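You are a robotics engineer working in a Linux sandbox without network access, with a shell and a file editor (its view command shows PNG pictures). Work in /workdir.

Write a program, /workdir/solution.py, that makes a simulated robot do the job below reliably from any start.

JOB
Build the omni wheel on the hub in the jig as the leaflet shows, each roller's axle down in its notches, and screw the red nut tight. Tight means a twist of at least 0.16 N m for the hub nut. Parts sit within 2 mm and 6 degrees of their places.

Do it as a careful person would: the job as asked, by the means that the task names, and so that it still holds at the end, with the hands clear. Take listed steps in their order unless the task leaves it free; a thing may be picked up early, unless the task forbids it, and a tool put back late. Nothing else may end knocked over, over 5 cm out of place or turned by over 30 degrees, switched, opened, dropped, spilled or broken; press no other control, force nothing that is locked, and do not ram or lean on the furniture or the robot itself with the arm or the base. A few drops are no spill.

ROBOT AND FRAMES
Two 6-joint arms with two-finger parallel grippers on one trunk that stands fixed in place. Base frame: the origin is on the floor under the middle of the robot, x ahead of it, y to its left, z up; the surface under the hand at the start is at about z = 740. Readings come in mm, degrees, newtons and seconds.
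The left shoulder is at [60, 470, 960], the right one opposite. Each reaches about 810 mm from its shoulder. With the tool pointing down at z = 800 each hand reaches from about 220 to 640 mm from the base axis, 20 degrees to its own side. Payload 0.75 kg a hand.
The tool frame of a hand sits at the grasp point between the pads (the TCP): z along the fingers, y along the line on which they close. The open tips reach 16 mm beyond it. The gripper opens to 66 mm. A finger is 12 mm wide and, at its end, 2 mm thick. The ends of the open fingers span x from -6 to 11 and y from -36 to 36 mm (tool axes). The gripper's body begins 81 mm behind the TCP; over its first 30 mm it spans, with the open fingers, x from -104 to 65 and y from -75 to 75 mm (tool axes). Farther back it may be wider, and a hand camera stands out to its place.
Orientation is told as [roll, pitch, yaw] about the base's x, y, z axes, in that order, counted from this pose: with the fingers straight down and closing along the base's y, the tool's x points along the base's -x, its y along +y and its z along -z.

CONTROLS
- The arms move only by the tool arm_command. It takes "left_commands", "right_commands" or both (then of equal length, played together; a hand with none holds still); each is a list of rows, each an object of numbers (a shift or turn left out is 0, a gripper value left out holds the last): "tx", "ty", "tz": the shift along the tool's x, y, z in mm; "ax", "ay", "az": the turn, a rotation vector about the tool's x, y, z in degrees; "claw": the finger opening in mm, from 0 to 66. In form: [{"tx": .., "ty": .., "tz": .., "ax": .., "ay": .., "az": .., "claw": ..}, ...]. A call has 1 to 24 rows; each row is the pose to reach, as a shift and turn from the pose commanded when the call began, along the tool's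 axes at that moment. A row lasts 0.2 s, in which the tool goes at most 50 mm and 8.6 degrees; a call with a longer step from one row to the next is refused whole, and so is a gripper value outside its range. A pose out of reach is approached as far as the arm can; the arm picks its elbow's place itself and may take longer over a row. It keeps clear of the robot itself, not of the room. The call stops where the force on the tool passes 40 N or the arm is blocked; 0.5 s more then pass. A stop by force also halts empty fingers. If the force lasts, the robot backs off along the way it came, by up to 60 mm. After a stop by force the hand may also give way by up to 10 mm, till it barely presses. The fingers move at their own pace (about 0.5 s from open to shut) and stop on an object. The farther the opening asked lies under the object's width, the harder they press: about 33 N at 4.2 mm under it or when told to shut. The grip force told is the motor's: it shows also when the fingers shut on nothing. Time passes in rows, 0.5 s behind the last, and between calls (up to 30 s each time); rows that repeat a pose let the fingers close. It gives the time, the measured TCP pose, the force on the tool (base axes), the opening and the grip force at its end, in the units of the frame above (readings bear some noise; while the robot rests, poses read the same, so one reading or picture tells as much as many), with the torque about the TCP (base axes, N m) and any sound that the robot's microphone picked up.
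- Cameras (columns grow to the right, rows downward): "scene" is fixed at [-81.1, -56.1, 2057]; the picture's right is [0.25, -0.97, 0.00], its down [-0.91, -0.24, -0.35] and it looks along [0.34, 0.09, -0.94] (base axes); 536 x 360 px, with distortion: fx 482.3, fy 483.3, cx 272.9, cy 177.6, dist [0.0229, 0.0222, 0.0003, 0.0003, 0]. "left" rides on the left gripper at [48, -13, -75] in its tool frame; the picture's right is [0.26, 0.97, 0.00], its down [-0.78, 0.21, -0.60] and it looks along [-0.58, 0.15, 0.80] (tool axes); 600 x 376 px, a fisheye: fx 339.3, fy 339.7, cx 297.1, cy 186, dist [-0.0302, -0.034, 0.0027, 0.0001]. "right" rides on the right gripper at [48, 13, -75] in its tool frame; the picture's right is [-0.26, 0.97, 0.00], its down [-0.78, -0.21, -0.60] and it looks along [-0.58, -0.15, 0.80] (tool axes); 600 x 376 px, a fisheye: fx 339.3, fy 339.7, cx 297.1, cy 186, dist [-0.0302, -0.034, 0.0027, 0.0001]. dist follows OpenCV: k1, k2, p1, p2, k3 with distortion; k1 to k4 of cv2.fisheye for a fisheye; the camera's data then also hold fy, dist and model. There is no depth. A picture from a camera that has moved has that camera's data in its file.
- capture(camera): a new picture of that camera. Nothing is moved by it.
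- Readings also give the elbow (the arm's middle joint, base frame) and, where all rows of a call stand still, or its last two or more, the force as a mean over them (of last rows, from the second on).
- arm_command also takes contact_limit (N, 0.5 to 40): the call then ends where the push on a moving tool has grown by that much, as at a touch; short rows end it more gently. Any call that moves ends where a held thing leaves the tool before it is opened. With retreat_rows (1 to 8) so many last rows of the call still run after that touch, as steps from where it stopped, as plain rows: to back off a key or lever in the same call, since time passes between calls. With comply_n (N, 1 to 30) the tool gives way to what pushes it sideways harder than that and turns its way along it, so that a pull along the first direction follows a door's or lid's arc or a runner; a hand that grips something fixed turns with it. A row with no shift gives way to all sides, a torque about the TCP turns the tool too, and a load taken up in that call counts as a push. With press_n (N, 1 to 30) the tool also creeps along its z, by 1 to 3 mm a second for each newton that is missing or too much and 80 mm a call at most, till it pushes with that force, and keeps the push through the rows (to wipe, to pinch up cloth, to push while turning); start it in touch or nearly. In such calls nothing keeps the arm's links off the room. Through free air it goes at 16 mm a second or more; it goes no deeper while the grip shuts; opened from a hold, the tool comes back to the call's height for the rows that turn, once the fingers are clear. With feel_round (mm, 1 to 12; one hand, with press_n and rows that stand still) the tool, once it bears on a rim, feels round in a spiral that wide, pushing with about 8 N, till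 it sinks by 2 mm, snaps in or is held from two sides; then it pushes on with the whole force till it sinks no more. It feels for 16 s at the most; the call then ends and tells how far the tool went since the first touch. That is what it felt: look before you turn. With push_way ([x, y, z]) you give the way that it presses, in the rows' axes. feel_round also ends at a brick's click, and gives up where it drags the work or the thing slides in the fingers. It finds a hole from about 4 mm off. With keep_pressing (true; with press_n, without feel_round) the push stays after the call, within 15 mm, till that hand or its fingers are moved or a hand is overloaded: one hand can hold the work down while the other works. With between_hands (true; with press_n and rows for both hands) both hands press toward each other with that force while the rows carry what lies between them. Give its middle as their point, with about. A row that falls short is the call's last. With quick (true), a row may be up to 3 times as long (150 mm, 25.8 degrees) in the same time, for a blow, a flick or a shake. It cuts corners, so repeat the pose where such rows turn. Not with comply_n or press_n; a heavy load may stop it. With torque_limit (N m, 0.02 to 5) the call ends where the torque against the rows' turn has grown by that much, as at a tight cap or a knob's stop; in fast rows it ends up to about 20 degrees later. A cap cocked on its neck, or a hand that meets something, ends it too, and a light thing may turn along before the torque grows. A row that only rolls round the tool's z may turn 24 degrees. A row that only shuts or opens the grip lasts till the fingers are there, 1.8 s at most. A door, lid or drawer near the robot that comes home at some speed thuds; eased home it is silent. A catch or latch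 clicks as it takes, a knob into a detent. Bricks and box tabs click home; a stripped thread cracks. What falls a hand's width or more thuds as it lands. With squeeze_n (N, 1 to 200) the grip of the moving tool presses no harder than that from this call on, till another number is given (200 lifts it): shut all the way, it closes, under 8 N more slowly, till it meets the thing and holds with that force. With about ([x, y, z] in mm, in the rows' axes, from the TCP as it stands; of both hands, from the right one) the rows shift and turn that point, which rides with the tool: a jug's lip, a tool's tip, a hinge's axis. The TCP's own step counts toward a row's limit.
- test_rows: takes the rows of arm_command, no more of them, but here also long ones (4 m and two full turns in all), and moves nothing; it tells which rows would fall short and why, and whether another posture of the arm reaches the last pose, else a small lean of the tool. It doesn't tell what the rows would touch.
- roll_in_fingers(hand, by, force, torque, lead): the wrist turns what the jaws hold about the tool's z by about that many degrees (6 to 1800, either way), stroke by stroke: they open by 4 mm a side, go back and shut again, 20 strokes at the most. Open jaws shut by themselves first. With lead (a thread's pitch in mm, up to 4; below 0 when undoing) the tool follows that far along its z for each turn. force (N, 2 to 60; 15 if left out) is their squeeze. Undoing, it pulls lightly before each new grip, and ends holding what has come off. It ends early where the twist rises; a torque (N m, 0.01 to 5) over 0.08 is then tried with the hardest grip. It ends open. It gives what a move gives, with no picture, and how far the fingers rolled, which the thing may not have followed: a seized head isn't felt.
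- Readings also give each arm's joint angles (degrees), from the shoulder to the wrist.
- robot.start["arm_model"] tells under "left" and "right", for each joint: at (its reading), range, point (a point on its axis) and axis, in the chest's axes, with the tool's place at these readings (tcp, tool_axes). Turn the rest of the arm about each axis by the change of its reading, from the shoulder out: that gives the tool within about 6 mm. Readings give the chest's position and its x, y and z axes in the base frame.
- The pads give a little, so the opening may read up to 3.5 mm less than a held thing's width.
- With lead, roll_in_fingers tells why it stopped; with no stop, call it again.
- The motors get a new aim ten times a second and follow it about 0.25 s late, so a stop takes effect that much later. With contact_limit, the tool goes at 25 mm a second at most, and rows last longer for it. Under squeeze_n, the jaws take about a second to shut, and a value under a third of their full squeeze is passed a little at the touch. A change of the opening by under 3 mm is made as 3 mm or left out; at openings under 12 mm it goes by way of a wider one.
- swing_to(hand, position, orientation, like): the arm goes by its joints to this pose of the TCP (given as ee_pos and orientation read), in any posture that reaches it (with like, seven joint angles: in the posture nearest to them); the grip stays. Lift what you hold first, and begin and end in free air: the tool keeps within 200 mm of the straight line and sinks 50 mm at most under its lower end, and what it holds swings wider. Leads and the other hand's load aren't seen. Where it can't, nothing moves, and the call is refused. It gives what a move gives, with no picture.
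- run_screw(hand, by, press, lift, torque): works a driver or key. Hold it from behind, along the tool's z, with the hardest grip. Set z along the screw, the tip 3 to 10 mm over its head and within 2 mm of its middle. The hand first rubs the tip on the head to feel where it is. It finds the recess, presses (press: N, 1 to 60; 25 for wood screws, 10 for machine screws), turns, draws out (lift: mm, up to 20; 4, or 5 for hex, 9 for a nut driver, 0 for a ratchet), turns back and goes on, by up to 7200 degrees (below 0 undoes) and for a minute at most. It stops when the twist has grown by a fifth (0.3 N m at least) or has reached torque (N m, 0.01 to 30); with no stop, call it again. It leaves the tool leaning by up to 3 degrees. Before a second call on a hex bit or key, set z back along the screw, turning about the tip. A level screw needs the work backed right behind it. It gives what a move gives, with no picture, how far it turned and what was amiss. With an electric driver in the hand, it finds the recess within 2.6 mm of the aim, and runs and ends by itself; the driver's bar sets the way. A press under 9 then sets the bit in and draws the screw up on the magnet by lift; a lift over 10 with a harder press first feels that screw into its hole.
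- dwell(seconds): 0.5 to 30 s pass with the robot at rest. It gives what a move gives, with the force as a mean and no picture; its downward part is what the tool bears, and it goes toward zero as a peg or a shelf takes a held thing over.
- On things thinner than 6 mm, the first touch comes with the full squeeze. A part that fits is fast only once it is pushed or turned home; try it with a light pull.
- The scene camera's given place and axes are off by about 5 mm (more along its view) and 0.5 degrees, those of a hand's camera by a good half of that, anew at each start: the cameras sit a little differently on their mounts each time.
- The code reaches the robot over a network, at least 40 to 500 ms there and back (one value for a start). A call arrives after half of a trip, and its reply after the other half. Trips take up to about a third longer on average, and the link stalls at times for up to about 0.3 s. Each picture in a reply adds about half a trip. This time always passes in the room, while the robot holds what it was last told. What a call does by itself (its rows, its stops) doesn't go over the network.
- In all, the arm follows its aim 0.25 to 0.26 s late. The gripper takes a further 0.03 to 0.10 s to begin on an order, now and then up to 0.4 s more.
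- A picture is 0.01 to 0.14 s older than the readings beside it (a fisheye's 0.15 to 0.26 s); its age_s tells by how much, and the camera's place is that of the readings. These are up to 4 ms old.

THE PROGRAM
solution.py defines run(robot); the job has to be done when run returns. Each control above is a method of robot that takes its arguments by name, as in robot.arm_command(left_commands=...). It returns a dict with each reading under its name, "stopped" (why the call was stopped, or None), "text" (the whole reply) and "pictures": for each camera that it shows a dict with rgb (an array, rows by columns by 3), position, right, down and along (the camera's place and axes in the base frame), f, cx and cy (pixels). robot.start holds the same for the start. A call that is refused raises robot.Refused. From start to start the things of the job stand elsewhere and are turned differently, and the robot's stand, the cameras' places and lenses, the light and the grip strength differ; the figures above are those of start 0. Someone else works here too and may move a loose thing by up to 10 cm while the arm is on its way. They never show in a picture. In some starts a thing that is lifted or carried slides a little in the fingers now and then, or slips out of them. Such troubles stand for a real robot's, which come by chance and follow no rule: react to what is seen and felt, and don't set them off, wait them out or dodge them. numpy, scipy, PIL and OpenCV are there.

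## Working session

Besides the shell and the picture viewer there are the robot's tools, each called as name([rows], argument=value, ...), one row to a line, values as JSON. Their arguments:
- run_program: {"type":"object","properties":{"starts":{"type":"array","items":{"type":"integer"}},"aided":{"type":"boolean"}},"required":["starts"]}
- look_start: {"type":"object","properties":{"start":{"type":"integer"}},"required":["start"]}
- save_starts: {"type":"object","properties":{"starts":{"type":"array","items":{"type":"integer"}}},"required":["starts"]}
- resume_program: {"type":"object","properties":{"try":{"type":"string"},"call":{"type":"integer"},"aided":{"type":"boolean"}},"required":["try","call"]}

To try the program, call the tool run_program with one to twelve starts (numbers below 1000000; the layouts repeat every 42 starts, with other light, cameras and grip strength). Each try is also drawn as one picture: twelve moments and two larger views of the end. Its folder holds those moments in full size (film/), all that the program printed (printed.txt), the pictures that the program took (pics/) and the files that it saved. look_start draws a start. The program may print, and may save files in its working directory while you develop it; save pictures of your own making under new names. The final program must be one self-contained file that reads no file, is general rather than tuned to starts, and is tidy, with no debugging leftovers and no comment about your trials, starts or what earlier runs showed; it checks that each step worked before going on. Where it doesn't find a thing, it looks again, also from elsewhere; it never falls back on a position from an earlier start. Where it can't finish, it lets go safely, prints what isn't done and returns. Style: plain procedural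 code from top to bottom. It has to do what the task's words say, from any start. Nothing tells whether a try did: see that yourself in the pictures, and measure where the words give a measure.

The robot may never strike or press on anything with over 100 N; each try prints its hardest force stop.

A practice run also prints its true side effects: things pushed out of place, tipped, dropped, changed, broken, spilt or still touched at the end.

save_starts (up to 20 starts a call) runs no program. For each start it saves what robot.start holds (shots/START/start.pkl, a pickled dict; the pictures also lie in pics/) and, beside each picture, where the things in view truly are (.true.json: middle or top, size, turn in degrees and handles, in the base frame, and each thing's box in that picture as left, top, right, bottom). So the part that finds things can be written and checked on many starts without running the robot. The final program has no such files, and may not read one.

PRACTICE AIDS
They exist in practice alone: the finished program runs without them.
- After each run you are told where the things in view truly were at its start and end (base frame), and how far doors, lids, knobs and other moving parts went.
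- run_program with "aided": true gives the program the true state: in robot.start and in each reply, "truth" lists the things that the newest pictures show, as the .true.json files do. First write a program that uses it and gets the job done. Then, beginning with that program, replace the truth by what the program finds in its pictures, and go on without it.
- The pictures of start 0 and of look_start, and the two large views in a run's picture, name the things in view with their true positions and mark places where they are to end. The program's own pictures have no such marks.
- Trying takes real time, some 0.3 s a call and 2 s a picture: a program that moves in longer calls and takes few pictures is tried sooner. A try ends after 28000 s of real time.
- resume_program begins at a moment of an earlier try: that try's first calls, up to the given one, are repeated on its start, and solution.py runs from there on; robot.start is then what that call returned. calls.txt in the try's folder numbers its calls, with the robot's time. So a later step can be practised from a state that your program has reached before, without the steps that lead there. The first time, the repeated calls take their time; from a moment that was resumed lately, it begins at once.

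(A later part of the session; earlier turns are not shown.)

```bash
cd /workdir && cat src/d_survey.py src/e_motion.py
```

```text
# ------------------------------------------------------------------ the map of the table

CELL = 2.0
MAP_X, MAP_Y = np.arange(140, 900, CELL), np.arange(-660, 660, CELL)
MAP = grid(MAP_X, MAP_Y).reshape(len(MAP_X), len(MAP_Y), 2)


def from_above(view, height):
    """The picture spread out on the map at this height, in units of the table top's colour."""
    top = sampled(view.rgb, project(view, np.dstack([MAP, np.full(MAP.shape[:2], TABLE + height)])))
    middle = top[(abs(MAP[..., 0] - 470) < 150) & (abs(MAP[..., 1]) < 300)] + 1
    middle = np.log(middle[middle.mean(1) > 0.5 * np.percentile(middle.mean(1), 80)])
    tints = (middle - middle.mean(1, keepdims=True))[::20]
    commonest = tints[(norm(tints[:, None] - tints[::4], axis=2) < 0.02).sum(1).argmax()]
    usual = np.exp(np.median(middle[norm(middle - middle.mean(1, keepdims=True) - commonest, axis=1) < 0.03], 0))
    return top / usual


def colours_of(top):
    """Masks for the colours that tell the things on the table apart."""
    light = top.mean(2)
    red, green, blue = np.moveaxis(top, 2, 0) / (3 * light + 0.05)
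    yellow = (green - blue > 0.2) & (red - green < 0.2)
    return SimpleNamespace(blue=blue - red > 0.17, yellow=yellow, red=(red - green > 0.27) & ~yellow,
                           dark=(light < 0.42) & (np.ptp(top, axis=2) < 0.17),
                           tan=(red - blue > 0.11) & (red - green < 0.15) & ~yellow & (light > 0.5),
                           white=top.min(2) > 1.13, grey=(abs(red - blue) < 0.06) & (light > 0.55) & (light < 1.2))


def share_within(mask, inner, outer):
    """For each cell, the mean of the mask over a ring around it."""
    radius = np.hypot(*np.meshgrid(*[spread(outer, CELL)] * 2))
    ring = ((radius >= inner) & (radius <= outer)).astype(np.float32)
    return cv2.filter2D(mask.astype(np.float32), -1, ring / ring.sum())


def peaks_of(scores, least, apart, count):
    scores, found = cv2.GaussianBlur(scores.astype(np.float32), (0, 0), 1), []
    while len(found) < count and scores.max() > least:
        found.append(MAP[np.unravel_index(scores.argmax(), scores.shape)])
        scores[norm(MAP - found[-1], axis=2) < apart] = 0
    return found


def large_patches(mask, trim, share=1.0):
    """The connected parts of the mask that have this share of the largest one's size; thin bits do not count."""
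    brush = cv2.getStructuringElement(cv2.MORPH_ELLIPSE, (int(trim / CELL) | 1,) * 2)
    labels = cv2.connectedComponents(cv2.morphologyEx(mask.astype(np.uint8), cv2.MORPH_OPEN, brush))[1]
    sizes = np.bincount(labels.ravel(), minlength=2)
    return (labels > 0) & (sizes[labels] >= share * sizes[1:].max())


def filled_hull(mask):
    filled = np.zeros(mask.shape, np.uint8)
    if mask.any():
        cv2.fillConvexPoly(filled, cv2.convexHull(cv2.findNonZero(mask.astype(np.uint8))), 1)
    return filled > 0


def leaflet_solids(sheet):
    """The leaflet as a wedge that stands on the sheet's near edge and leans back."""
    outline = cv2.approxPolyDP(cv2.convexHull(MAP[sheet].astype(np.float32)), 6, True)[:, 0].astype(float)
    sides = [side for side in zip(outline, np.roll(outline, 1, 0)) if abs(side[0][1] - side[1][1]) > 200]
    if not sides:
        return []
    foot = np.array(min(sides, key=lambda side: side[0][0] + side[1][0]))
    back = unit(foot[0] - foot[1])[::-1] * (1, -1)
    back *= np.sign(back[0])
    return [solid(level(foot, TABLE), level(foot + 200 * back, TABLE), level(foot + 115 * back, TABLE + 270))]


def map_table(view):
    """Notes the bare table top, the parts board and the leaflet; gives the area where parts may lie."""
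    colours = colours_of(from_above(view, 3))
    sheet = filled_hull(large_patches(colours.white & (MAP[..., 0] > 450), 8))
    area = filled_hull(large_patches(colours.grey & ~sheet, 24, 0.15)) & ~sheet
    board = large_patches(colours_of(from_above(view, 9)).tan & area, 16)
    job.board = []
    if board.sum() * CELL ** 2 > 12000:
        job.board = [prism(cv2.boxPoints(cv2.minAreaRect(MAP[board].astype(np.float32))), TABLE - 20, TABLE + 9)]
    job.fixtures = [prism(oblong(900, 900), TABLE - 200, TABLE)] + job.board + (leaflet_solids(sheet) if sheet.any() else [])
    job.room = CELL * cv2.distanceTransform((colours.grey & area).astype(np.uint8), cv2.DIST_L2, 5)
    return area


def floor_under(place):
    on_board = any((planes @ (*place[:2], TABLE, 1)).max() < 0 for planes, _ in job.board)
    return TABLE + 9 * on_board


def spot_hubs(view, area):
    """Poses at which the scene picture may show the hub, the likeliest first."""
    top = from_above(view, 20)
    colours = colours_of(top)
    other = colours.blue | colours.yellow | colours.red | colours.dark | ~area
    detail = np.minimum(norm(np.gradient(top.mean(2)), axis=0), 0.06) / 0.06
    scores = share_within(detail, 0, 34) - 2 * share_within(other, 0, 38)
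    fits = [search(view, HUB, shift((*place, TABLE)) @ spin("z", np.arange(0, 180, 7.5)), grid(spread(24, 2), spread(24, 2), [0]),
                   [], (10, 10, 0.5, 0.2, 0.2, 10), tries=2, blur=0.8) for place in peaks_of(scores, 0.1, 60, 4)]
    return [result.pose for result in sorted(fits, key=lambda result: -result.share)]


def spot_parts(view, area):
    """The loose parts that the scene picture seems to show, as (model, place), the likeliest first."""
    low, high = colours_of(from_above(view, 6)), colours_of(from_above(view, 12))
    plain = low.grey | low.tan
    nearness = np.interp(norm(MAP - job.hub.pose[:2, 3], axis=2), (370, 420, 470, 480), (1, 0.6, 0.5, 0))
    nearness *= np.minimum(*[norm(MAP - shoulder[:2], axis=2) for shoulder in SHOULDERS.values()]) < 810
    spotted = []
    for model, mask, inner, outer, count in ((NOTCHED, low.blue, 48, 68, 2), (STAR, low.yellow, 48, 68, 2),
                                             (NUT, low.red, 15, 24, 3), (ROLLER, high.dark, 11, 24, 11)):
        around = share_within(plain, outer, outer + 8)
        scores = (share_within(mask, 0, inner) - 0.5 * share_within(mask, outer, outer + 8)) * (around > 0.4) * area * nearness
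        spotted += [(model, np.r_[place, floor_under(place) + model.lift]) for place in peaks_of(scores, 0.3, 1.8 * inner, count)]
    return spotted


# ------------------------------------------------------------------ moving the arms
# Each arm has three poses: its aim (what the motors are told), its reading, and its true pose,
# which is the reading corrected by what the hand's camera last saw of the hub or the wheel.

UPPER_ARM, FOREARM, HAND_LENGTH = 305.94, 300.0, 199.7
FINGERS_DOWN = np.diag([-1.0, 1.0, -1.0])
TRUNK = [prism(oblong(300, 700) - (112, 0), TABLE, 838)]  # the slab that carries the arms, with a margin


def tool_at(hand, joints):
    """The tool's pose for waist, shoulder, elbow, and the wrist's roll, pitch and roll."""
    waist, shoulder, elbow, roll, pitch, twist = np.moveaxis(np.asarray(joints, float), -1, 0)
    return (shift(SHOULDERS[hand]) @ spin("z", waist) @ spin("y", shoulder) @ shift(UP * UPPER_ARM) @ spin("y", elbow)
            @ shift(UP * FOREARM) @ spin("z", roll) @ spin("y", pitch) @ spin("z", twist) @ shift(UP * HAND_LENGTH))


def joints_for(hand, tool, straightest=0.0):
    """The joints that give the tool's pose; out of reach, the elbow stays at its straightest."""
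    x, y, z = np.moveaxis(tool[..., :3, 3] - HAND_LENGTH * tool[..., :3, 2] - SHOULDERS[hand], -1, 0)
    bend = (x * x + y * y + z * z - UPPER_ARM ** 2 - FOREARM ** 2) / (2 * UPPER_ARM * FOREARM)
    elbow = np.arccos(np.clip(bend, -1, np.cos(np.radians(straightest))))
    shoulder = np.arctan2(np.hypot(x, y), z) - np.arctan2(FOREARM * np.sin(elbow), UPPER_ARM + FOREARM * np.cos(elbow))
    waist, shoulder, elbow = np.degrees([np.arctan2(y, x), shoulder, elbow])
    wrist = spin("y", -shoulder - elbow) @ spin("z", -waist) @ tool
    angles = np.degrees([np.arctan2(wrist[..., 1, 2], wrist[..., 0, 2]), np.arccos(wrist[..., 2, 2].clip(-1, 1)),
                         np.arctan2(wrist[..., 2, 1], -wrist[..., 2, 0])])
    return np.stack([waist, shoulder, elbow, *angles], -1)


def as_true(hand, reading):
    arm = job.arms[hand]
    return pose(arm.turn @ reading[..., :3, :3], reading[..., :3, 3] + arm.offset)


def as_read(hand, true):
    arm = job.arms[hand]
    return pose(arm.turn.T @ true[..., :3, :3], true[..., :3, 3] - arm.offset)


def tool_now(hand):
    return as_true(hand, job.arms[hand].reading)


def note_readings(reply):
    for hand, arm in job.arms.items():
        angles = Rotation.from_euler("xyz", reply[hand + "_orientation"], degrees=True)
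        arm.reading = pose(angles.as_matrix() @ FINGERS_DOWN, reply[hand + "_ee_pos"])
        arm.opening, arm.force = reply[hand + "_gripper_width"], np.array(reply[hand + "_force"])
    return reply


def with_sag(hand, joints, rising):
    """The aim at which the soft arm comes to these joints; its shoulder lags most while it rises."""
    reach = norm((tool_at(hand, joints)[:3, 3] - SHOULDERS[hand])[:2])
    shoulder = 0.15 + 0.0035 * reach if rising else 0.0006 * reach
    return tool_at(hand, joints - np.array([0, shoulder, 0.5, 0, 0, 0]))


def swing(hand, aim):
    """Moves by the joints in free air; this also fixes the aim that later rows count from."""
    angles = Rotation.from_matrix(aim[:3, :3] @ FINGERS_DOWN).as_euler("xyz", degrees=True)
    note_readings(job.robot.swing_to(hand=hand, position=aim[:3, 3].tolist(), orientation=angles.tolist()))
    job.arms[hand].aim = aim


def stay(hand):
    """Sets the aim to where the arm is, which lets go of any push; close to the trunk, the hand backs off first."""
    arm = job.arms[hand]
    try:
        swing(hand, with_sag(hand, joints_for(hand, arm.reading, 12), False))
    except job.robot.Refused:
        note_readings(job.robot.arm_command(**{hand + "_commands": [{"tz": -20}, {"tz": -45}]}))
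        swing(hand, with_sag(hand, joints_for(hand, arm.reading, 12), False))


def send(hand, aims, claw=None, **options):
    """Plays the aims as rows and tells whether they ran to their end."""
    arm = job.arms[hand]
    path, last = [], arm.aim
    for aim in aims:
        step, turn = aim[:3, 3] - last[:3, 3], turn_between(last, aim)
        count = max(1, int(np.ceil(max(norm(step) / 45, norm(turn) / 7))))
        path += [shift(step * share) @ turned(last, turn * share) for share in np.arange(1, count + 1) / count]
        last = aim
    for first in range(0, len(path), 24):
        rows = []
        for aim in path[first:first + 24]:
            change = inv(arm.aim) @ aim
            values = np.r_[change[:3, 3], Rotation.from_matrix(change[:3, :3]).as_rotvec(degrees=True)]
            rows.append(dict(zip(("tx", "ty", "tz", "ax", "ay", "az"), values.tolist())))
            if claw is not None:
                rows[-1]["claw"] = float(claw)
        reply = note_readings(job.robot.arm_command(**{hand + "_commands": rows}, **options))
        arm.aim, arm.stopped = aim, reply["stopped"] or ""
        if reply["stopped"] or "out of reach" in reply["text"]:
            stay(hand)
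            return False
    return True


def follow(hand, path, claw=None, **options):
    """Takes the tool through true poses, allowing for the arm's sag."""
    joints = joints_for(hand, np.array([job.arms[hand].reading, *as_read(hand, np.array(path))]), 13)
    rising = np.diff(joints[:, 1]) < -0.05
    job.arms[hand].sway = 0
    return send(hand, [with_sag(hand, *step) for step in zip(joints[1:], rising)], claw, **options)


def move_straight(hand, step, claw=None):
    """A straight move that begins gently, for leaving a tight place."""
    shares = np.linspace(0, 1, 3 + int(norm(step) / 8))[1:] ** 1.5
    return follow(hand, shift(shares[:, None] * step) @ tool_now(hand), claw)


def nudge(hand, step):
    """Shifts the aim by a small step without turning it; a sideways reversal first takes up the waist's friction."""
    arm = job.arms[hand]
    sideways = np.cross(UP, arm.reading[:3, 3] - SHOULDERS[hand])
    sway = step @ unit(sideways)
    if abs(sway) > 0.25:
        step = step + (np.sign(sway) - arm.sway) * 0.0017 * sideways
        arm.sway = np.sign(sway)
    return send(hand, [shift(step) @ arm.aim])


def obstacles(hand, but=None, give=0.0):
    """The solids of the trunk and of all on the table; loose rollers, which can be pushed aside, count as smaller by give."""
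    solids = job.fixtures + solids_at(shift(job.arms[hand].offset), TRUNK)
    for thing in job.things:
        if thing is not but and all(thing is not arm.held for arm in job.arms.values()):
            shrink = (0, 0, 0, give * (thing.model is ROLLER and not thing.fitted))
            bodies = solids_at(thing.pose, thing.model.solids if thing.measured else [thing.model.bulk])
            solids += [(planes + shrink, corners) for planes, corners in bodies]
    return solids


def travel(hand, goal, claw=None):
    """Goes to a true pose over whatever is in the way, no higher than needed, and arrives from above."""
    arm = job.arms[hand]
    start = tool_now(hand)
    ends = joints_for(hand, np.array([arm.reading, as_read(hand, goal)]), 13)
    count = 4 * int(np.ceil(max(abs(ends[1] - ends[0]) / (3.2, 4, 7, 6.5, 6.5, 6.5)) + 1e-3))
    path = as_true(hand, tool_at(hand, np.linspace(*ends, count + 1)))
    path[:, 2, 3] = np.linspace(start[2, 3], goal[2, 3], count + 1)

    points = np.vstack([gripper_points(opening) for opening in {arm.opening, claw or arm.opening}])
    if arm.held:
        points = np.vstack([points, placed(arm.in_hand, arm.held.model.shell)])
    lifts = np.arange(0, 200, 10)
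    gaps = clearance((shift(lifts[:, None, None] * UP) @ path).reshape(-1, 4, 4), points, obstacles(hand), 18).reshape(len(lifts), -1)
    run = np.r_[0, np.cumsum(norm(np.diff(placed(path, points[::10]), axis=0), axis=2).max(1))]
    wanted = np.minimum(np.minimum(gaps[0, 0] + 0.4 * run, gaps[0, -1] + 0.4 * (run[-1] - run)), 17) - 0.5
    needed = lifts[(gaps < wanted).sum(0).clip(None, len(lifts) - 1)]
    needed = (needed - 0.7 * (abs(run - run[:, None]) - 25).clip(0)).max(1)

    route = shift(needed[:, None] * UP) @ path
    route = [*route[0 if needed[0] > 3 else 4:-1:4], shift(UP * max(needed[-1], 9)) @ goal, shift(UP * 4) @ goal, goal, goal]
    arm.parked = False
    return follow(hand, route, claw)


def park_pose(hand, waist=45):
    return tool_at(hand, (waist if hand == "left" else -waist, -25, 120, 0, 85, 0))


def swing_aside(hand):
    """Parks the hand from its starting pose, in two swings, as a single one may stray too far from the straight line."""
    ends = joints_for(hand, np.array([job.arms[hand].reading, park_pose(hand)]))
    for joints in np.linspace(*ends, 3)[1:]:
        swing(hand, tool_at(hand, joints))


def park(hand):
    """Takes the hand up and aside, out of the other's way and out of the scene camera's view."""
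    if not job.arms[hand].parked:
        travel(hand, as_true(hand, park_pose(hand)))
        job.arms[hand].parked = True


def use(hand):
    park("left" if hand == "right" else "right")


def lead_point(hand):
    """Where the origin of the hand's load is; with no load, the point between the finger tips."""
    arm = job.arms[hand]
    return placed(tool_now(hand), arm.in_hand[:3, 3] if arm.held else TIPS)


def glide(hand, goal, way, until, stride=3.5, steer=0.6, push=6):
    """Steps the lead point along the way toward its goal, until it is that far short of it.

    Each step corrects the drift across the way, toward and away from the shoulder only gently, as
    the elbow jumps when it reverses. A point that is held up is pushed with some newtons and then
    relieved. The result is how far short it ended.
    """
    arm = job.arms[hand]
    outward = unit((goal - SHOULDERS[hand]) * (1, 1, 0))
    lag, free = 0.0, np.clip(arm.force[2], 3, 6)
    for _ in range(30):
        here = lead_point(hand)
        short = (goal - here) @ way
        if short < until + 0.8 or lag > 3 + push or lag > 3 and arm.force[2] > free + push:
            break
        step = min(stride, short - until)
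        across = steer * (goal - here - short * way)
        across -= (across @ outward - np.clip(across @ outward, -0.3 * step, 0.3 * step)) * outward
        if not nudge(hand, step * way + across):
            lag = 0.0
            break
        lag = max(0.0, lag + step + (here - lead_point(hand)) @ way)
    if lag > 6 or lag > 3 and arm.force[2] > free + 3:
        nudge(hand, -lag * way)
    return float((goal - lead_point(hand)) @ way)


def set_claw(hand, opening, **options):
    send(hand, [job.arms[hand].aim], opening, **options)
```

```bash
cd /workdir && cat src/f_plan.py src/g_look.py
```

```text
# ------------------------------------------------------------------ choosing grasps

SPARES = np.array([18.0, 12.0, 6.0])  # how much wider than a part the fingers may open,
SPARE_COSTS = np.array([0.0, 0.7, 3.0])  # and what each choice costs
STROKE_STEP = 6  # degrees between the poses of a stroke that turns the nut


def posture_costs(hand, tools):
    """How awkward each true pose is for the arm; infinite where it cannot take it."""
    _, shoulder, elbow, roll, pitch, twist = joints_for(hand, as_read(hand, tools)).T
    lean = np.degrees(np.arccos(-tools[:, 2, 2].clip(-1, 1)))
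    wrist_ahead = tools[:, 0, 3] - HAND_LENGTH * tools[:, 0, 2]
    costs = ((lean / 20) ** 2 + ((45 - elbow).clip(0) / 9) ** 2 + ((35 - pitch).clip(0) / 8) ** 2 + (twist / 170) ** 2
             + ((abs(twist) - 150).clip(0) / 8) ** 2 + ((270 - wrist_ahead).clip(0) / 25) ** 2 + (shoulder - 78).clip(0) ** 2)
    possible = (elbow > 16) & (shoulder < 80.5) & (pitch > 11) & (pitch < 120) & (abs(roll) < 110) & (abs(twist) < 172)
    return np.where(possible & (lean < 60), costs, np.inf)


def solids_around(hand, thing, frame):
    """What the fingers have to keep clear of while they hold the thing at frame; for a plate, all of it but its boss."""
    own = solids_at(frame, thing.model.solids[:-1]) if thing.model in (NOTCHED, STAR) else []
    return obstacles(hand, thing, thing.give) + own


def grasp_options(hand, thing, frame, grasps):
    """For each grasp of the thing at frame: its cost, the best of the equivalent tool poses, and how wide to open."""
    solids = solids_around(hand, thing, frame)
    tools = frame @ thing.model.twins @ grasps["pose"][:, None]
    posture = posture_costs(hand, tools.reshape(-1, 4, 4)).reshape(tools.shape[:2])
    gaps = np.zeros(posture.shape + (len(SPARES),))
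    for width in np.unique(grasps["width"]):
        which = (posture < posture.min(1, keepdims=True) + 12) & (grasps["width"] == width)[:, None]
        gaps[which] = clearance(tools[which], gripper_points(width), solids, 4)[:, None]
        which &= gaps[..., 0] > 0.3
        for index, spare in enumerate(SPARES):
            gaps[which, index] = clearance(tools[which], gripper_points(width + spare), solids, 4).clip(None, gaps[which, index])
    costs = posture[..., None] + np.where(gaps > 0.3, 0.4 * (4 - gaps) ** 2, np.inf) + SPARE_COSTS
    twin, spare = np.divmod(costs.reshape(len(grasps), -1).argmin(1), len(SPARES))
    each = np.arange(len(grasps))
    return SimpleNamespace(grasps=grasps, costs=costs[each, twin, spare], tools=tools[each, twin],
                           openings=grasps["width"] + SPARES[spare])


def place_options(hand, thing, frame, grasps):
    """The options for letting go of the thing just over frame."""
    options = grasp_options(hand, thing, shift(UP * 3) @ frame, grasps)
    options.tools = shift(UP * -3) @ options.tools
    return options


def easiest_picks(hand, thing):
    """The options for taking the thing by the easiest of all its grasps, the rough ones too."""
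    grasps = np.concatenate([thing.model.grasps, *thing.model.rough_grasps])
    costs = grasp_options(hand, thing, thing.pose, grasps).costs + 2 * (np.arange(len(grasps)) >= len(thing.model.grasps))
    return grasp_options(hand, thing, thing.pose, grasps[np.argsort(costs)[:np.clip((costs < costs.min() + 4).sum(), 1, 24)]])


def make_plan(cost, hand, picks, places, seat):
    index = (picks.costs + places.costs).argmin()
    return SimpleNamespace(cost=cost + picks.costs[index] + places.costs[index], hand=hand, seat=seat,
                           grasp=picks.grasps["pose"][index], width=picks.grasps["width"][index],
                           opening=picks.openings[index], pick=picks.tools[index], place=places.tools[index])


def free_spots(thing):
    """Poses on the bare table, between the two arms, at which the thing could be put down."""
    model, room = thing.model, job.room
    for other in job.things:
        if other is not thing:
            room = np.minimum(room, norm(MAP - other.pose[:2, 3], axis=2) - other.model.radius)
    scores = (room > model.radius + 8) * (1 + np.minimum(room - model.radius, 30) / 30 - norm(MAP - (330, 0), axis=2) / 500)
    return [shift((*spot, TABLE + model.lift)) @ spin("z", yaw) for spot in peaks_of(scores, 0.05, 50, 5) for yaw in model.yaws[::4]]


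def plan_relay(thing, seats):
    """The best way to put the thing down at a place from which a hand can take it on to one of the seats."""
    best, picks = SimpleNamespace(cost=np.inf), {hand: easiest_picks(hand, thing) for hand in HANDS}
    for frame in free_spots(thing):
        onward = {hand: grasp_options(hand, thing, frame, thing.model.grasps).costs for hand in HANDS}
        rest = min((onward[hand] + seat.options[hand].costs).min() - seat.urgency for seat in seats for hand in HANDS)
        for hand in HANDS:
            if rest + picks[hand].costs.min() < best.cost:
                plan = make_plan(rest, hand, picks[hand], place_options(hand, thing, frame, picks[hand].grasps), None)
                plan.spot = frame
                best = min(best, plan, key=lambda option: option.cost)
    return best


def plan_move(thing, seats):
    """The best way to bring the thing to one of the seats; if no hand can well do it in one go, its first leg.

    A plan without a seat puts the thing down on the table.
    """
    picks = {hand: grasp_options(hand, thing, thing.pose, thing.model.grasps) for hand in HANDS}
    direct = min((make_plan(0.7 * job.arms[hand].parked - seat.urgency, hand, picks[hand], seat.options[hand], seat)
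                  for seat in seats for hand in HANDS), key=lambda plan: plan.cost)
    if direct.cost < 9 + 10 * thing.moves:
        return direct
    relay = plan_relay(thing, seats)
    return relay if relay.cost + 4 + 10 * thing.moves < direct.cost else direct


def stroke_options(hand, seat, grasps):
    """For each grasp of the nut at the seat, the cost and the tool poses of its best clockwise stroke.

    A good stroke begins in an easy posture and runs on for long.
    """
    tools = seat @ spin("z", -np.arange(0, 720, STROKE_STEP)) @ grasps["pose"][:, None]
    posture = posture_costs(hand, tools.reshape(-1, 4, 4))
    posture[clearance(tools.reshape(-1, 4, 4), gripper_points(50), job.fixtures, 15) < 12] = np.inf
    posture = posture.reshape(tools.shape[:2])
    ahead = np.zeros(posture.shape, int)
    for index in range(ahead.shape[1] - 2, -1, -1):
        ahead[:, index] = (ahead[:, index + 1] + 1) * (posture[:, index + 1] < 7.5)
    costs = np.where(ahead > 4, 0.6 * posture + 400 / (STROKE_STEP * ahead + 1), np.inf)
    strokes = [poses[first:first + count[first] + 1] for poses, count, first in zip(tools, ahead, costs.argmin(1))]
    return SimpleNamespace(costs=costs.min(1), tools=strokes)


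def make_seat(thing, frame, care=1):
    """A place on the wheel with each hand's options for it, their costs times care; the harder it is, the more urgent."""
    if thing.model is NUT:
        options = {hand: stroke_options(hand, frame, NUT.grasps) for hand in HANDS}
    else:
        options = {hand: place_options(hand, thing, frame, thing.model.grasps) for hand in HANDS}
    for option in options.values():
        option.costs *= care
    least = min(option.costs.min() for option in options.values())
    return SimpleNamespace(pose=frame, options=options, urgency=1.2 * least if np.isfinite(least) else 0.0)


def viewpoint(hand, place, distance):
    """An easy tool pose from which the hand's camera sees the place, this far beyond the finger tips."""
    leans = spin("z", np.arange(0, 360, 15))[:, None] @ spin("y", np.arange(0, 55, 5)) @ spin("z", -np.arange(0, 360, 15))[:, None]
    tools = (shift(place) @ leans.reshape(-1, 1, 4, 4) @ spin("z", np.arange(0, 360, 30)) @ TIPS_DOWN
             @ shift((0.2 * distance - 5, 0, -distance))).reshape(-1, 4, 4)
    costs = posture_costs(hand, tools) + (tools[:, 2, 0] + 0.2) * 2
    best = np.argsort(costs)[:150]
    costs = costs[best] + (25 - clearance(tools[best], gripper_points(50), obstacles(hand), 25))
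    return costs.min(), tools[best[costs.argmin()]]


# ------------------------------------------------------------------ looking with the hands' cameras

def make_thing(model, frame, doubts=0):
    """A thing on the table; doubts counts the reasons to try the other parts of its kind first."""
    return SimpleNamespace(model=model, pose=frame, measured=False, fitted=False, doubts=doubts, moves=0, give=0.0)


def loose(model=None):
    return [thing for thing in job.things if not thing.fitted and model in (None, thing.model)]


def forget(thing):
    job.things = [other for other in job.things if other is not thing]


def in_the_way(thing):
    """The solids of the things that may hide part of this one."""
    near = [other for other in job.things if other is not thing and other.measured
            and norm(other.pose[:3, 3] - thing.pose[:3, 3]) < 130]
    return [body for other in near for body in solids_at(other.pose, other.model.solids)]


def look(hand):
    arm = job.arms[hand]
    picture = job.robot.capture(camera=hand)["pictures"][hand]
    arm.reading = camera_pose(picture) @ inv(arm.told_mount)
    tool = tool_now(hand)
    if arm.held:
        arm.held.pose = tool @ arm.in_hand
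    return make_view(picture, tool @ arm.mount, solids_at(tool, finger_solids(arm.opening + 3 * bool(arm.held))))


def recalibrate(hand, view, change):
    """Moves the arm's true pose, with its view and its load, by a change in the base frame."""
    arm = job.arms[hand]
    tool = change @ tool_now(hand)
    arm.turn, arm.offset = change[:3, :3] @ arm.turn, tool[:3, 3] - arm.reading[:3, 3]
    view.camera, view.blockers = change @ view.camera, solids_at(change, view.blockers)
    if arm.held:
        arm.held.pose = tool @ arm.in_hand


def find_fingers(hand, view):
    """Learns how the camera really sits on the hand from where it sees the fingers."""
    arm, tool = job.arms[hand], tool_now(hand)
    view.blockers = []
    seen = search(view, finger_edges(arm.opening), [tool], grid(*[spread(7, 1)] * 3), [], (5, 5, 5, 0.2, 0.2, 0.2))
    if seen.share > 0.5:
        arm.mount = inv(seen.pose) @ view.camera
    view.camera, view.blockers = tool @ arm.mount, solids_at(tool, finger_solids(arm.opening))


def find_near(view, thing, reach, yaws=(0,)):
    """Looks for the thing within reach of where it is believed to be, but not at another's place; gives its pose or None."""
    model, blockers = thing.model, in_the_way(thing)
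    shifts = grid(spread(reach, 2), spread(reach, 2), spread(min(reach, 16), 8))
    for other in job.things:
        if other.model is model and other is not thing:
            shifts = shifts[norm((thing.pose[:3, 3] + shifts - other.pose[:3, 3])[:, :2], axis=1) > 17]
    if not len(shifts):
        return None
    seen = search(view, model, [turned(thing.pose, UP * yaw) for yaw in yaws], shifts, blockers, model.doubt,
                  tries=4 if reach > 6 else 1, blur=2.0 if reach > 6 else 1.2)
    least_share = model.least_share
    if model is ROLLER and seen.count and thing.pose[2, 3] < TABLE + FLANGE_TOP:
        seen = confirm_roller(view, seen, thing.pose, shifts, blockers)
        least_share -= 0.17 * (axle_contrast(view, seen.pose, blockers) > 0.8)
    if model is NUT and not looks_red(view, seen.pose, blockers):
        return None
    return seen.pose if seen.share > (0.73 if far_from_hub(seen.pose[:3, 3]) else least_share) and seen.count > 18 else None


def sight_wheel(hand, view, reach):
    """Corrects the arm's true pose by the newest plate of the wheel, or by the bare hub."""
    seen = find_near(view, job.top, reach) if view else None
    if seen is not None:
        recalibrate(hand, view, job.top.pose @ inv(seen))
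        job.arms[hand].at_wheel = job.arms[hand].turn, job.arms[hand].offset
    return seen is not None


def measure(hand, view, thing, reach):
    """Measures a loose thing, and takes the arm's height from the surface that it lies on."""
    arm = job.arms[hand]
    seen = find_near(view, thing, reach, (0,) if thing.measured else thing.model.yaws)
    thing.measured = seen is not None and abs(arm.offset[2] + (thing.pose - seen)[2, 3] - arm.at_wheel[1][2]) < 16
    if thing.measured:
        rise = UP * (thing.pose - seen)[2, 3]
        recalibrate(hand, view, shift(rise))
        thing.pose = shift(rise) @ seen
    return thing.measured


def measure_in_hand(hand, view):
    """Measures how the hand holds its load, if that has clearly changed; tells whether the load was seen."""
    def agreement(frame):
        return fit(view, WHOLE_ROLLER if thing.model is ROLLER else thing.model, frame, blockers, (0.001,) * 6, (2,))

    arm = job.arms[hand]
    thing, blockers = arm.held, in_the_way(arm.held)
    kept = agreement(thing.pose)
    for reach, tilts, blur in ((2, [0], 1.2), (8, spread(16, 8), 2.0)):
        guesses = thing.pose @ inv(arm.in_hand) @ shift(TIPS) @ spin("y", tilts) @ shift(-TIPS) @ arm.in_hand
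        seen = search(view, thing.model, guesses, grid(*[spread(reach, 2)] * 3), blockers, thing.model.doubt_in_hand,
                      tries=1 + reach // 3, blur=blur)
        count = agreement(seen.pose).count
        if seen.share > 0.48 and count > 1.1 * kept.count + 3:
            thing.pose, arm.in_hand = seen.pose, inv(tool_now(hand)) @ seen.pose
            return True
        if kept.share > 0.35 and count < 1.5 * kept.count:
            return True
    return False


def go_and_look(place, distance, hands=HANDS):
    """Views the place with the hand that has the easier way there; gives the hand and its view."""
    for extra in (0, 40, 80, 130):
        options = [(*viewpoint(hand, place, distance + extra), hand) for hand in hands]
        cost, tool, hand = min(options, key=lambda option: option[0] + job.arms[option[2]].parked)
        if cost < 12:
            use(hand)
            travel(hand, tool, 50)
            return hand, look(hand)
    return None, None


def scene_view():
    for hand in HANDS:
        park(hand)
    picture = job.robot.capture(camera="scene")["pictures"]["scene"]
    return make_view(picture, camera_pose(picture))


def far_from_hub(place):
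    return norm((place - job.hub.pose[:3, 3])[:2]) > 340


def behind_wheel(place, eye):
    wheel = solids_at(job.hub.pose, [prism(circle(64, 16), FLANGE_TOP, STUD_TOP)])
    return job.top is not job.hub and hidden(place[None], eye, wheel, 0)[0]


def note_spots(spots, eye):
    """Adds the spotted parts that are neither known already nor part of the wheel."""
    for model, place in spots:
        known = any(norm(thing.pose[:2, 3] - place[:2]) < 22 for thing in loose(model))
        rejections = sum(norm(other - place) < 24 for other in job.rejected)
        if not known and rejections < 3 and not behind_wheel(place, eye):
            job.things.append(make_thing(model, shift(place), rejections + 1.5 * far_from_hub(place)))


def survey():
    """Maps the table anew with the scene camera; parts that are still in place keep their measured poses."""
    view = scene_view()
    job.area = map_table(view)
    spots, eye = spot_parts(view, job.area), view.camera[:3, 3]
    for thing in loose():
        spotted = any(model is thing.model and norm(thing.pose[:2, 3] - place[:2]) < 20 for model, place in spots)
        if not (thing.measured and (spotted or behind_wheel(thing.pose[:3, 3], eye))):
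            forget(thing)
    note_spots(spots, eye)


def sweep_table(model):
    """Looks over the table with the hands' cameras until one spots a part of this kind."""
    for step in ((60, 0), (100, 200), (100, -200), (-120, 200), (-120, -200), (-120, 0)):
        hand, view = go_and_look(np.r_[job.hub.pose[:2, 3] + step, TABLE], 170)
        if hand:
            note_spots([spot for spot in spot_parts(view, job.area) if spot[0] is model], view.camera[:3, 3])
        if loose(model):
            return


def find_hub():
    """Finds the hub with the scene camera, and learns each arm's true pose from seeing it up close."""
    for _ in range(2):
        view = scene_view()
        job.area = map_table(view)
        for frame in spot_hubs(view, job.area):
            job.hub = job.top = make_thing(HUB, frame)
            job.hub.measured = job.hub.fitted = True
            job.things = [job.hub]
            nearer = sorted(HANDS, key=lambda hand: norm(frame[:3, 3] - SHOULDERS[hand]))
            if all(calibrate(hand) for hand in nearer):
                return
    raise Trouble("the hub was not found")


def calibrate(hand):
    hub = job.hub
    hand, view = go_and_look(hub.pose[:3, 3] + 45 * UP, 90, [hand])
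    if not hand:
        return False
    find_fingers(hand, view)
    seen = find_near(view, hub, 44, np.add.outer((0, 90), spread(8, 4)).ravel())
    if seen is None:
        return False
    if abs(turn_between(hub.pose, seen)[2]) > 45:
        hub.pose = hub.pose @ spin("z", 90)
    recalibrate(hand, view, hub.pose @ inv(seen))
    hand, view = go_and_look(hub.pose[:3, 3] + 45 * UP, 60, [hand])
    return bool(hand) and sight_wheel(hand, view, 16)


def examine(thing, distance):
    """Measures a part that the scene camera spotted, and its neighbours; a part that is not there is forgotten."""
    for arm in job.arms.values():
        arm.turn, arm.offset = arm.at_wheel
    hand, view = go_and_look(thing.pose[:3, 3], distance + 70 * far_from_hub(thing.pose[:3, 3]))
    if not (hand and measure(hand, view, thing, 30)):
        job.rejected.append(thing.pose[:3, 3])
        forget(thing)
        return False
    for other in loose():
        if not other.measured and norm(other.pose[:2, 3] - thing.pose[:2, 3]) < 95:
            seen = find_near(view, other, 22, other.model.yaws)
            if seen is not None and abs(seen[2, 3] - other.pose[2, 3]) < 5:
                other.pose, other.measured = shift(UP * (other.pose[2, 3] - seen[2, 3])) @ seen, True
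    return True


def seek_on_wheel(hand, view, thing):
    """Notes where on the wheel a part has fallen, to take it first; one that is not there is forgotten."""
    thing.fitted, thing.doubts = False, -1
    thing.pose = find_near(view, thing, 44, thing.model.yaws) if sight_wheel(hand, view, 16) else None
    thing.measured = thing.pose is not None
    if not thing.measured:
        forget(thing)
    return thing.measured


def search_wheel(model):
    """Looks over the wheel for a loose part of this kind; gives the part or None."""
    for place in placed(job.top.pose, level(circle(35, 3), 10 + model.lift)) if job.top is not job.hub else ():
        hand, view = go_and_look(place, 70)
        job.things.append(make_thing(model, shift(place)))
        if seek_on_wheel(hand, view, job.things[-1]):
            return job.things[-1]
    return None


def locate(model):
    """A loose part of this kind that a hand's camera has measured."""
    for attempt in range(14):
        if attempt or not any(thing.measured or thing.doubts < 1 for thing in loose(model)):
            survey()
        if not loose(model):
            sweep_table(model)
        thing = min(loose(model), key=lambda thing: thing.doubts, default=None)
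        if thing and (thing.measured or examine(thing, model.viewing + 25 * (attempt % 2))):
            return thing
        fallen = (not thing or norm((thing.pose - job.hub.pose)[:2, 3]) < 80) and search_wheel(model)
        if fallen:
            return fallen
        if not thing:
            break
    raise Trouble("no loose %s was found" % model.name)
```

```bash
cd /workdir && cat src/h_handle.py
```

```text
# ------------------------------------------------------------------ taking and putting

def holding(hand):
    """Tells whether the hand still has its load; a lost one has to be found again, under the hand at first."""
    arm, thing = job.arms[hand], job.arms[hand].held
    if thing and arm.opening < 17:
        place = lead_point(hand)
        thing.pose, thing.measured = shift((*place[:2], floor_under(place) + thing.model.lift)), False
        arm.held = None
    return arm.held is not None


def backed(tool, distance):
    return tool @ shift((0, 0, -distance))


def take(thing, plan):
    """Takes the thing as planned and lifts it a little; tells whether the hand has it."""
    hand, grasp = plan.hand, plan.grasp
    arm = job.arms[hand]
    use(hand)
    thing.pose = plan.pick @ inv(grasp)
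    for attempt in range(3):
        before = thing.pose
        if not travel(hand, backed(before @ grasp, 30 if attempt else 36), plan.opening):
            thing.measured, thing.doubts = False, thing.doubts + 1
            return False
        if not measure(hand, look(hand), thing, 20) or norm(turn_between(thing.pose @ grasp, plan.pick)) > 12:
            return False
        if norm((thing.pose - before)[:3, 3]) < 4 and norm(turn_between(thing.pose, before)) < 3:
            break
    tool = thing.pose @ grasp
    glide(hand, placed(tool, TIPS), tool[:3, 2], 8, stride=6)
    if abs(glide(hand, placed(tool, TIPS), tool[:3, 2], 0.3, stride=3, steer=0.3)) < 3:
        set_claw(hand, 0, squeeze_n=12)
    if abs(arm.opening - plan.width + 1) > 4.5:
        set_claw(hand, plan.opening)
        move_straight(hand, -30 * tool[:3, 2])
        thing.measured = False
        return False
    arm.held, arm.in_hand, arm.source = thing, inv(tool_now(hand)) @ thing.pose, thing.pose
    arm.in_hand[1, 3] = 0
    move_straight(hand, 25 * UP)
    if holding(hand):
        measure_in_hand(hand, look(hand))
    return holding(hand)


def let_go(hand):
    """Opens the fingers as widely as there is room for, and lifts them off the thing."""
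    arm, tool = job.arms[hand], tool_now(hand)
    thing, openings = arm.held, arm.opening + 1 + SPARES
    thing.pose = tool @ arm.in_hand
    rooms = [clearance(tool[None], gripper_points(opening), solids_around(hand, thing, thing.pose), 2)[0] for opening in openings]
    set_claw(hand, openings[np.argmax(rooms + 0.15 * SPARES)])
    arm.held = None
    move_straight(hand, 32 * UP)


def present_grasp(hand):
    arm = job.arms[hand]
    return make_grasps([inv(arm.in_hand)], arm.opening + 1)


def tool_for(hand, frame):
    """The cost and the tool's pose for putting the hand's load at frame."""
    options = place_options(hand, job.arms[hand].held, frame, present_grasp(hand))
    return options.costs[0], options.tools[0]


def put_down(hand, choice=None):
    """Lays the hand's load on the table: at the chosen pose, else at a free spot, else where it was taken."""
    arm, thing = job.arms[hand], job.arms[hand].held
    frame, (cost, tool) = choice, tool_for(hand, choice) if choice is not None else (np.inf, None)
    if not np.isfinite(cost):
        frame, (cost, tool) = min(((spot, tool_for(hand, spot)) for spot in free_spots(thing)),
                                  key=lambda option: option[1][0], default=(None, (np.inf, None)))
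    if not np.isfinite(cost):
        frame, tool = arm.source, arm.source @ inv(arm.in_hand)
    travel(hand, shift(UP * 18) @ tool)
    if holding(hand):
        glide(hand, frame[:3, 3], -UP, -14, stride=4, push=4)
    if holding(hand):
        let_go(hand)
        thing.pose = shift(np.r_[thing.pose[:2, 3], frame[2, 3]])
        thing.measured, thing.moves, thing.give = False, thing.moves + 1, 0.0


def watch_load(hand, reach=4):
    """Takes a look at the wheel and at the load; tells whether both were seen."""
    if not holding(hand):
        return False
    view = look(hand)
    return all([sight_wheel(hand, view, reach), measure_in_hand(hand, view)])


def hover(hand, frame, height):
    """Brings the load to this height over frame, and straightens it there; tells whether it is there."""
    arm = job.arms[hand]
    axis = arm.held.model.axis
    arm.turn, arm.offset = arm.at_wheel
    for attempt in range(5):
        tool = frame @ inv(arm.in_hand)
        if not np.isfinite(posture_costs(hand, tool[None])[0]):
            return False
        travel(hand, shift(UP * (height + 12 * (attempt == 0))) @ tool)
        seen = watch_load(hand, 20 if attempt == 0 else 8)
        if not arm.held:
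            return False
        askew = np.degrees(norm(np.cross(arm.held.pose[:3, axis], frame[:3, axis])))
        if seen and attempt and norm((arm.held.pose - frame)[:2, 3]) < 3 + 1.5 * attempt and askew < 1.5 + 0.5 * attempt:
            return True
    return False


def line_up(hand, seat, height, play):
    """Lowers the load to this height over its seat, and steers it to within the play along the seat's x and y."""
    glide(hand, seat[:3, 3], -UP, height + 1, stride=4, steer=0.7)
    for _ in range(7):
        watch_load(hand)
        error = placed(inv(seat), lead_point(hand))
        if not job.arms[hand].held or (abs(error[:2]) < play).all() and error[2] < height + 2.5:
            break
        nudge(hand, seat[:3, :3] @ (-0.7 * error[0], -0.7 * error[1], 0.6 * (height - error[2])))
    return holding(hand)


def seat_roller(roller, plan):
    """Lowers the roller into its pocket; tells whether its axle is then down in the notches."""
    hand, seat = plan.hand, plan.seat.pose
    for _ in range(4):
        cost, tool = tool_for(hand, seat)
        if not (np.isfinite(cost) and hover(hand, tool @ job.arms[hand].in_hand, 28) and line_up(hand, seat, 15.5, (1.6, 0.7))):
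            return False
        for height in (9.5, 2):
            glide(hand, seat[:3, 3], -UP, height, stride=3, steer=0.4, push=3)
            watch_load(hand)
            radial, _, short = placed(inv(seat), lead_point(hand))
            if not holding(hand) or short > height + 3.2:
                break
        if not holding(hand):
            return False
        if short < 5.5 and abs(radial) < 2.5:
            let_go(hand)
            return check_roller(hand, look(hand), roller, seat)
        move_straight(hand, (30 - short) * UP)
        if not holding(hand):
            return False
    return False


def roller_in_seat(view, roller, seat):
    """Tells whether the view shows the barrel in this seat, and steel, not the blue floor, in its notches."""
    roller.pose = seat
    blockers, steel = in_the_way(roller), []
    for side in (1, -1):
        points = placed(seat, grid([0], side * np.linspace(13, 15.7, 4), [1]))
        points = in_sight(view, points, blockers + solids_at(seat, ROLLER.solids[1:]))
        if len(points) > 1:
            colours = sampled(view.smooth, project(view, points + spread(0.8, 0.8)[:, None, None] * seat[:3, 0])).mean(1)
            steel.append((colours[:, 0] > 0.7 * colours[:, 2]).any())
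    seen = fit(view, FLANKS, seat, blockers, (1, 0.01, 0.2, 0.01, 0.01, 0.2), (4, 3, 2, 2))
    least_count, least_share = (8, 0.4) if steel else (20, 0.8)
    return all(steel) and seen.count >= least_count and seen.share > least_share and norm((seen.pose - seat)[:3, 3]) < 1.3


def check_roller(hand, view, roller, seat):
    """Looks, if need be from several places, whether the roller is in its seat; if not, notes where it is."""
    for distance in (45, 70, None):
        roller.fitted = sight_wheel(hand, view, 12) and roller_in_seat(view, roller, seat)
        if roller.fitted:
            return True
        if distance:
            hand, view = go_and_look(seat[:3, 3], distance)
    roller.pose = shift(UP * 6) @ seat
    seek_on_wheel(hand, view, roller)
    return False


def rehearse(plan):
    """Sights the wheel with the empty hand in the posture in which the plate will hide it."""
    use(plan.hand)
    arm = job.arms[plan.hand]
    arm.turn, arm.offset = arm.at_wheel
    over_shank = shift(UP * (job.hub.pose[2, 3] + SHANK_TOP - plan.seat.pose[2, 3])) @ plan.place
    for distance, reach in ((45, 20), (12, 8)):
        travel(plan.hand, backed(over_shank, distance), 56)
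        if not sight_wheel(plan.hand, look(plan.hand), reach):
            return False
    return True


def seat_plate(plate, plan):
    """Lowers the plate over the stud onto the square shank; tells whether it then lies flat on its seat."""
    hand, seat = plan.hand, plan.seat.pose
    arm = job.arms[hand]
    frame = plan.place @ inv(plan.grasp)
    shank_top = job.hub.pose[2, 3] + SHANK_TOP - seat[2, 3]
    arm.turn, arm.offset = arm.at_wheel
    for attempt in range(4):
        travel(hand, shift(UP * (shank_top + 24)) @ frame @ inv(arm.in_hand))
        if not holding(hand) or not measure_in_hand(hand, look(hand)):
            return False
        if norm(turn_between(plate.pose, frame)) < 1 + 0.3 * attempt and norm((plate.pose - frame)[:2, 3]) < 3:
            break
    glide(hand, seat[:3, 3], -UP, shank_top + 0.5)
    short = glide(hand, seat[:3, 3], -UP, 0.5, steer=0, push=12)
    if not holding(hand):
        return False
    if short > shank_top - 6:
        move_straight(hand, (shank_top + 24 - short) * UP)
        return False
    let_go(hand)
    plate.pose, plate.fitted, job.top = frame, True, plate
    for tolerance in (1.4, 2.0, 2.5, 2.5):
        if plate_is_down(hand, plate, tolerance):
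            return True
        press_plate(hand, plan)
    raise Trouble("the %s sticks on the hub" % plate.model.name)


def plate_is_down(hand, plate, tolerance):
    """Measures how far the hub stands out of the plate."""
    for distance in (60, 85):
        _, view = go_and_look(job.hub.pose[:3, 3] + 45 * UP, distance, [hand])
        if sight_wheel(hand, view, 16):
            seen = search(view, HUB_TOP, [job.hub.pose], grid([0], [0], spread(10, 1)), solids_at(plate.pose, plate.model.solids),
                          (0.02, 0.02, 5, 0.01, 0.01, 0.5), tries=1, blur=1.2)
            if seen.share > 0.45 and abs((seen.pose - job.hub.pose)[2, 3]) < tolerance:
                return True
    return False


def press_plate(hand, plan):
    """Presses the plate down with the open finger tips, beside its boss."""
    travel(hand, shift(UP * 30) @ plan.place, 48)
    glide(hand, placed(plan.place, TIPS), -UP, -12, push=12)
    move_straight(hand, 32 * UP)


def bring(model, frames, seat_it):
    """Brings a part of this kind to one of the frames and seats it; gives the part."""
    is_plate = model in (NOTCHED, STAR)
    for attempt in range(12):
        thing = locate(model)
        plan = plan_move(thing, [make_seat(thing, frame, 1 + is_plate * (1 + attempt)) for frame in frames])
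        if not np.isfinite(plan.cost):
            thing.doubts, thing.give = thing.doubts + 0.4, min(thing.give + 3, 9)
            survey()
        elif (not (plan.seat and is_plate) or rehearse(plan)) and take(thing, plan):
            if plan.seat and seat_it(thing, plan):
                return thing
            if holding(plan.hand):
                put_down(plan.hand, None if plan.seat else plan.spot)
    raise Trouble("the %s would not go into place" % model.name)
```

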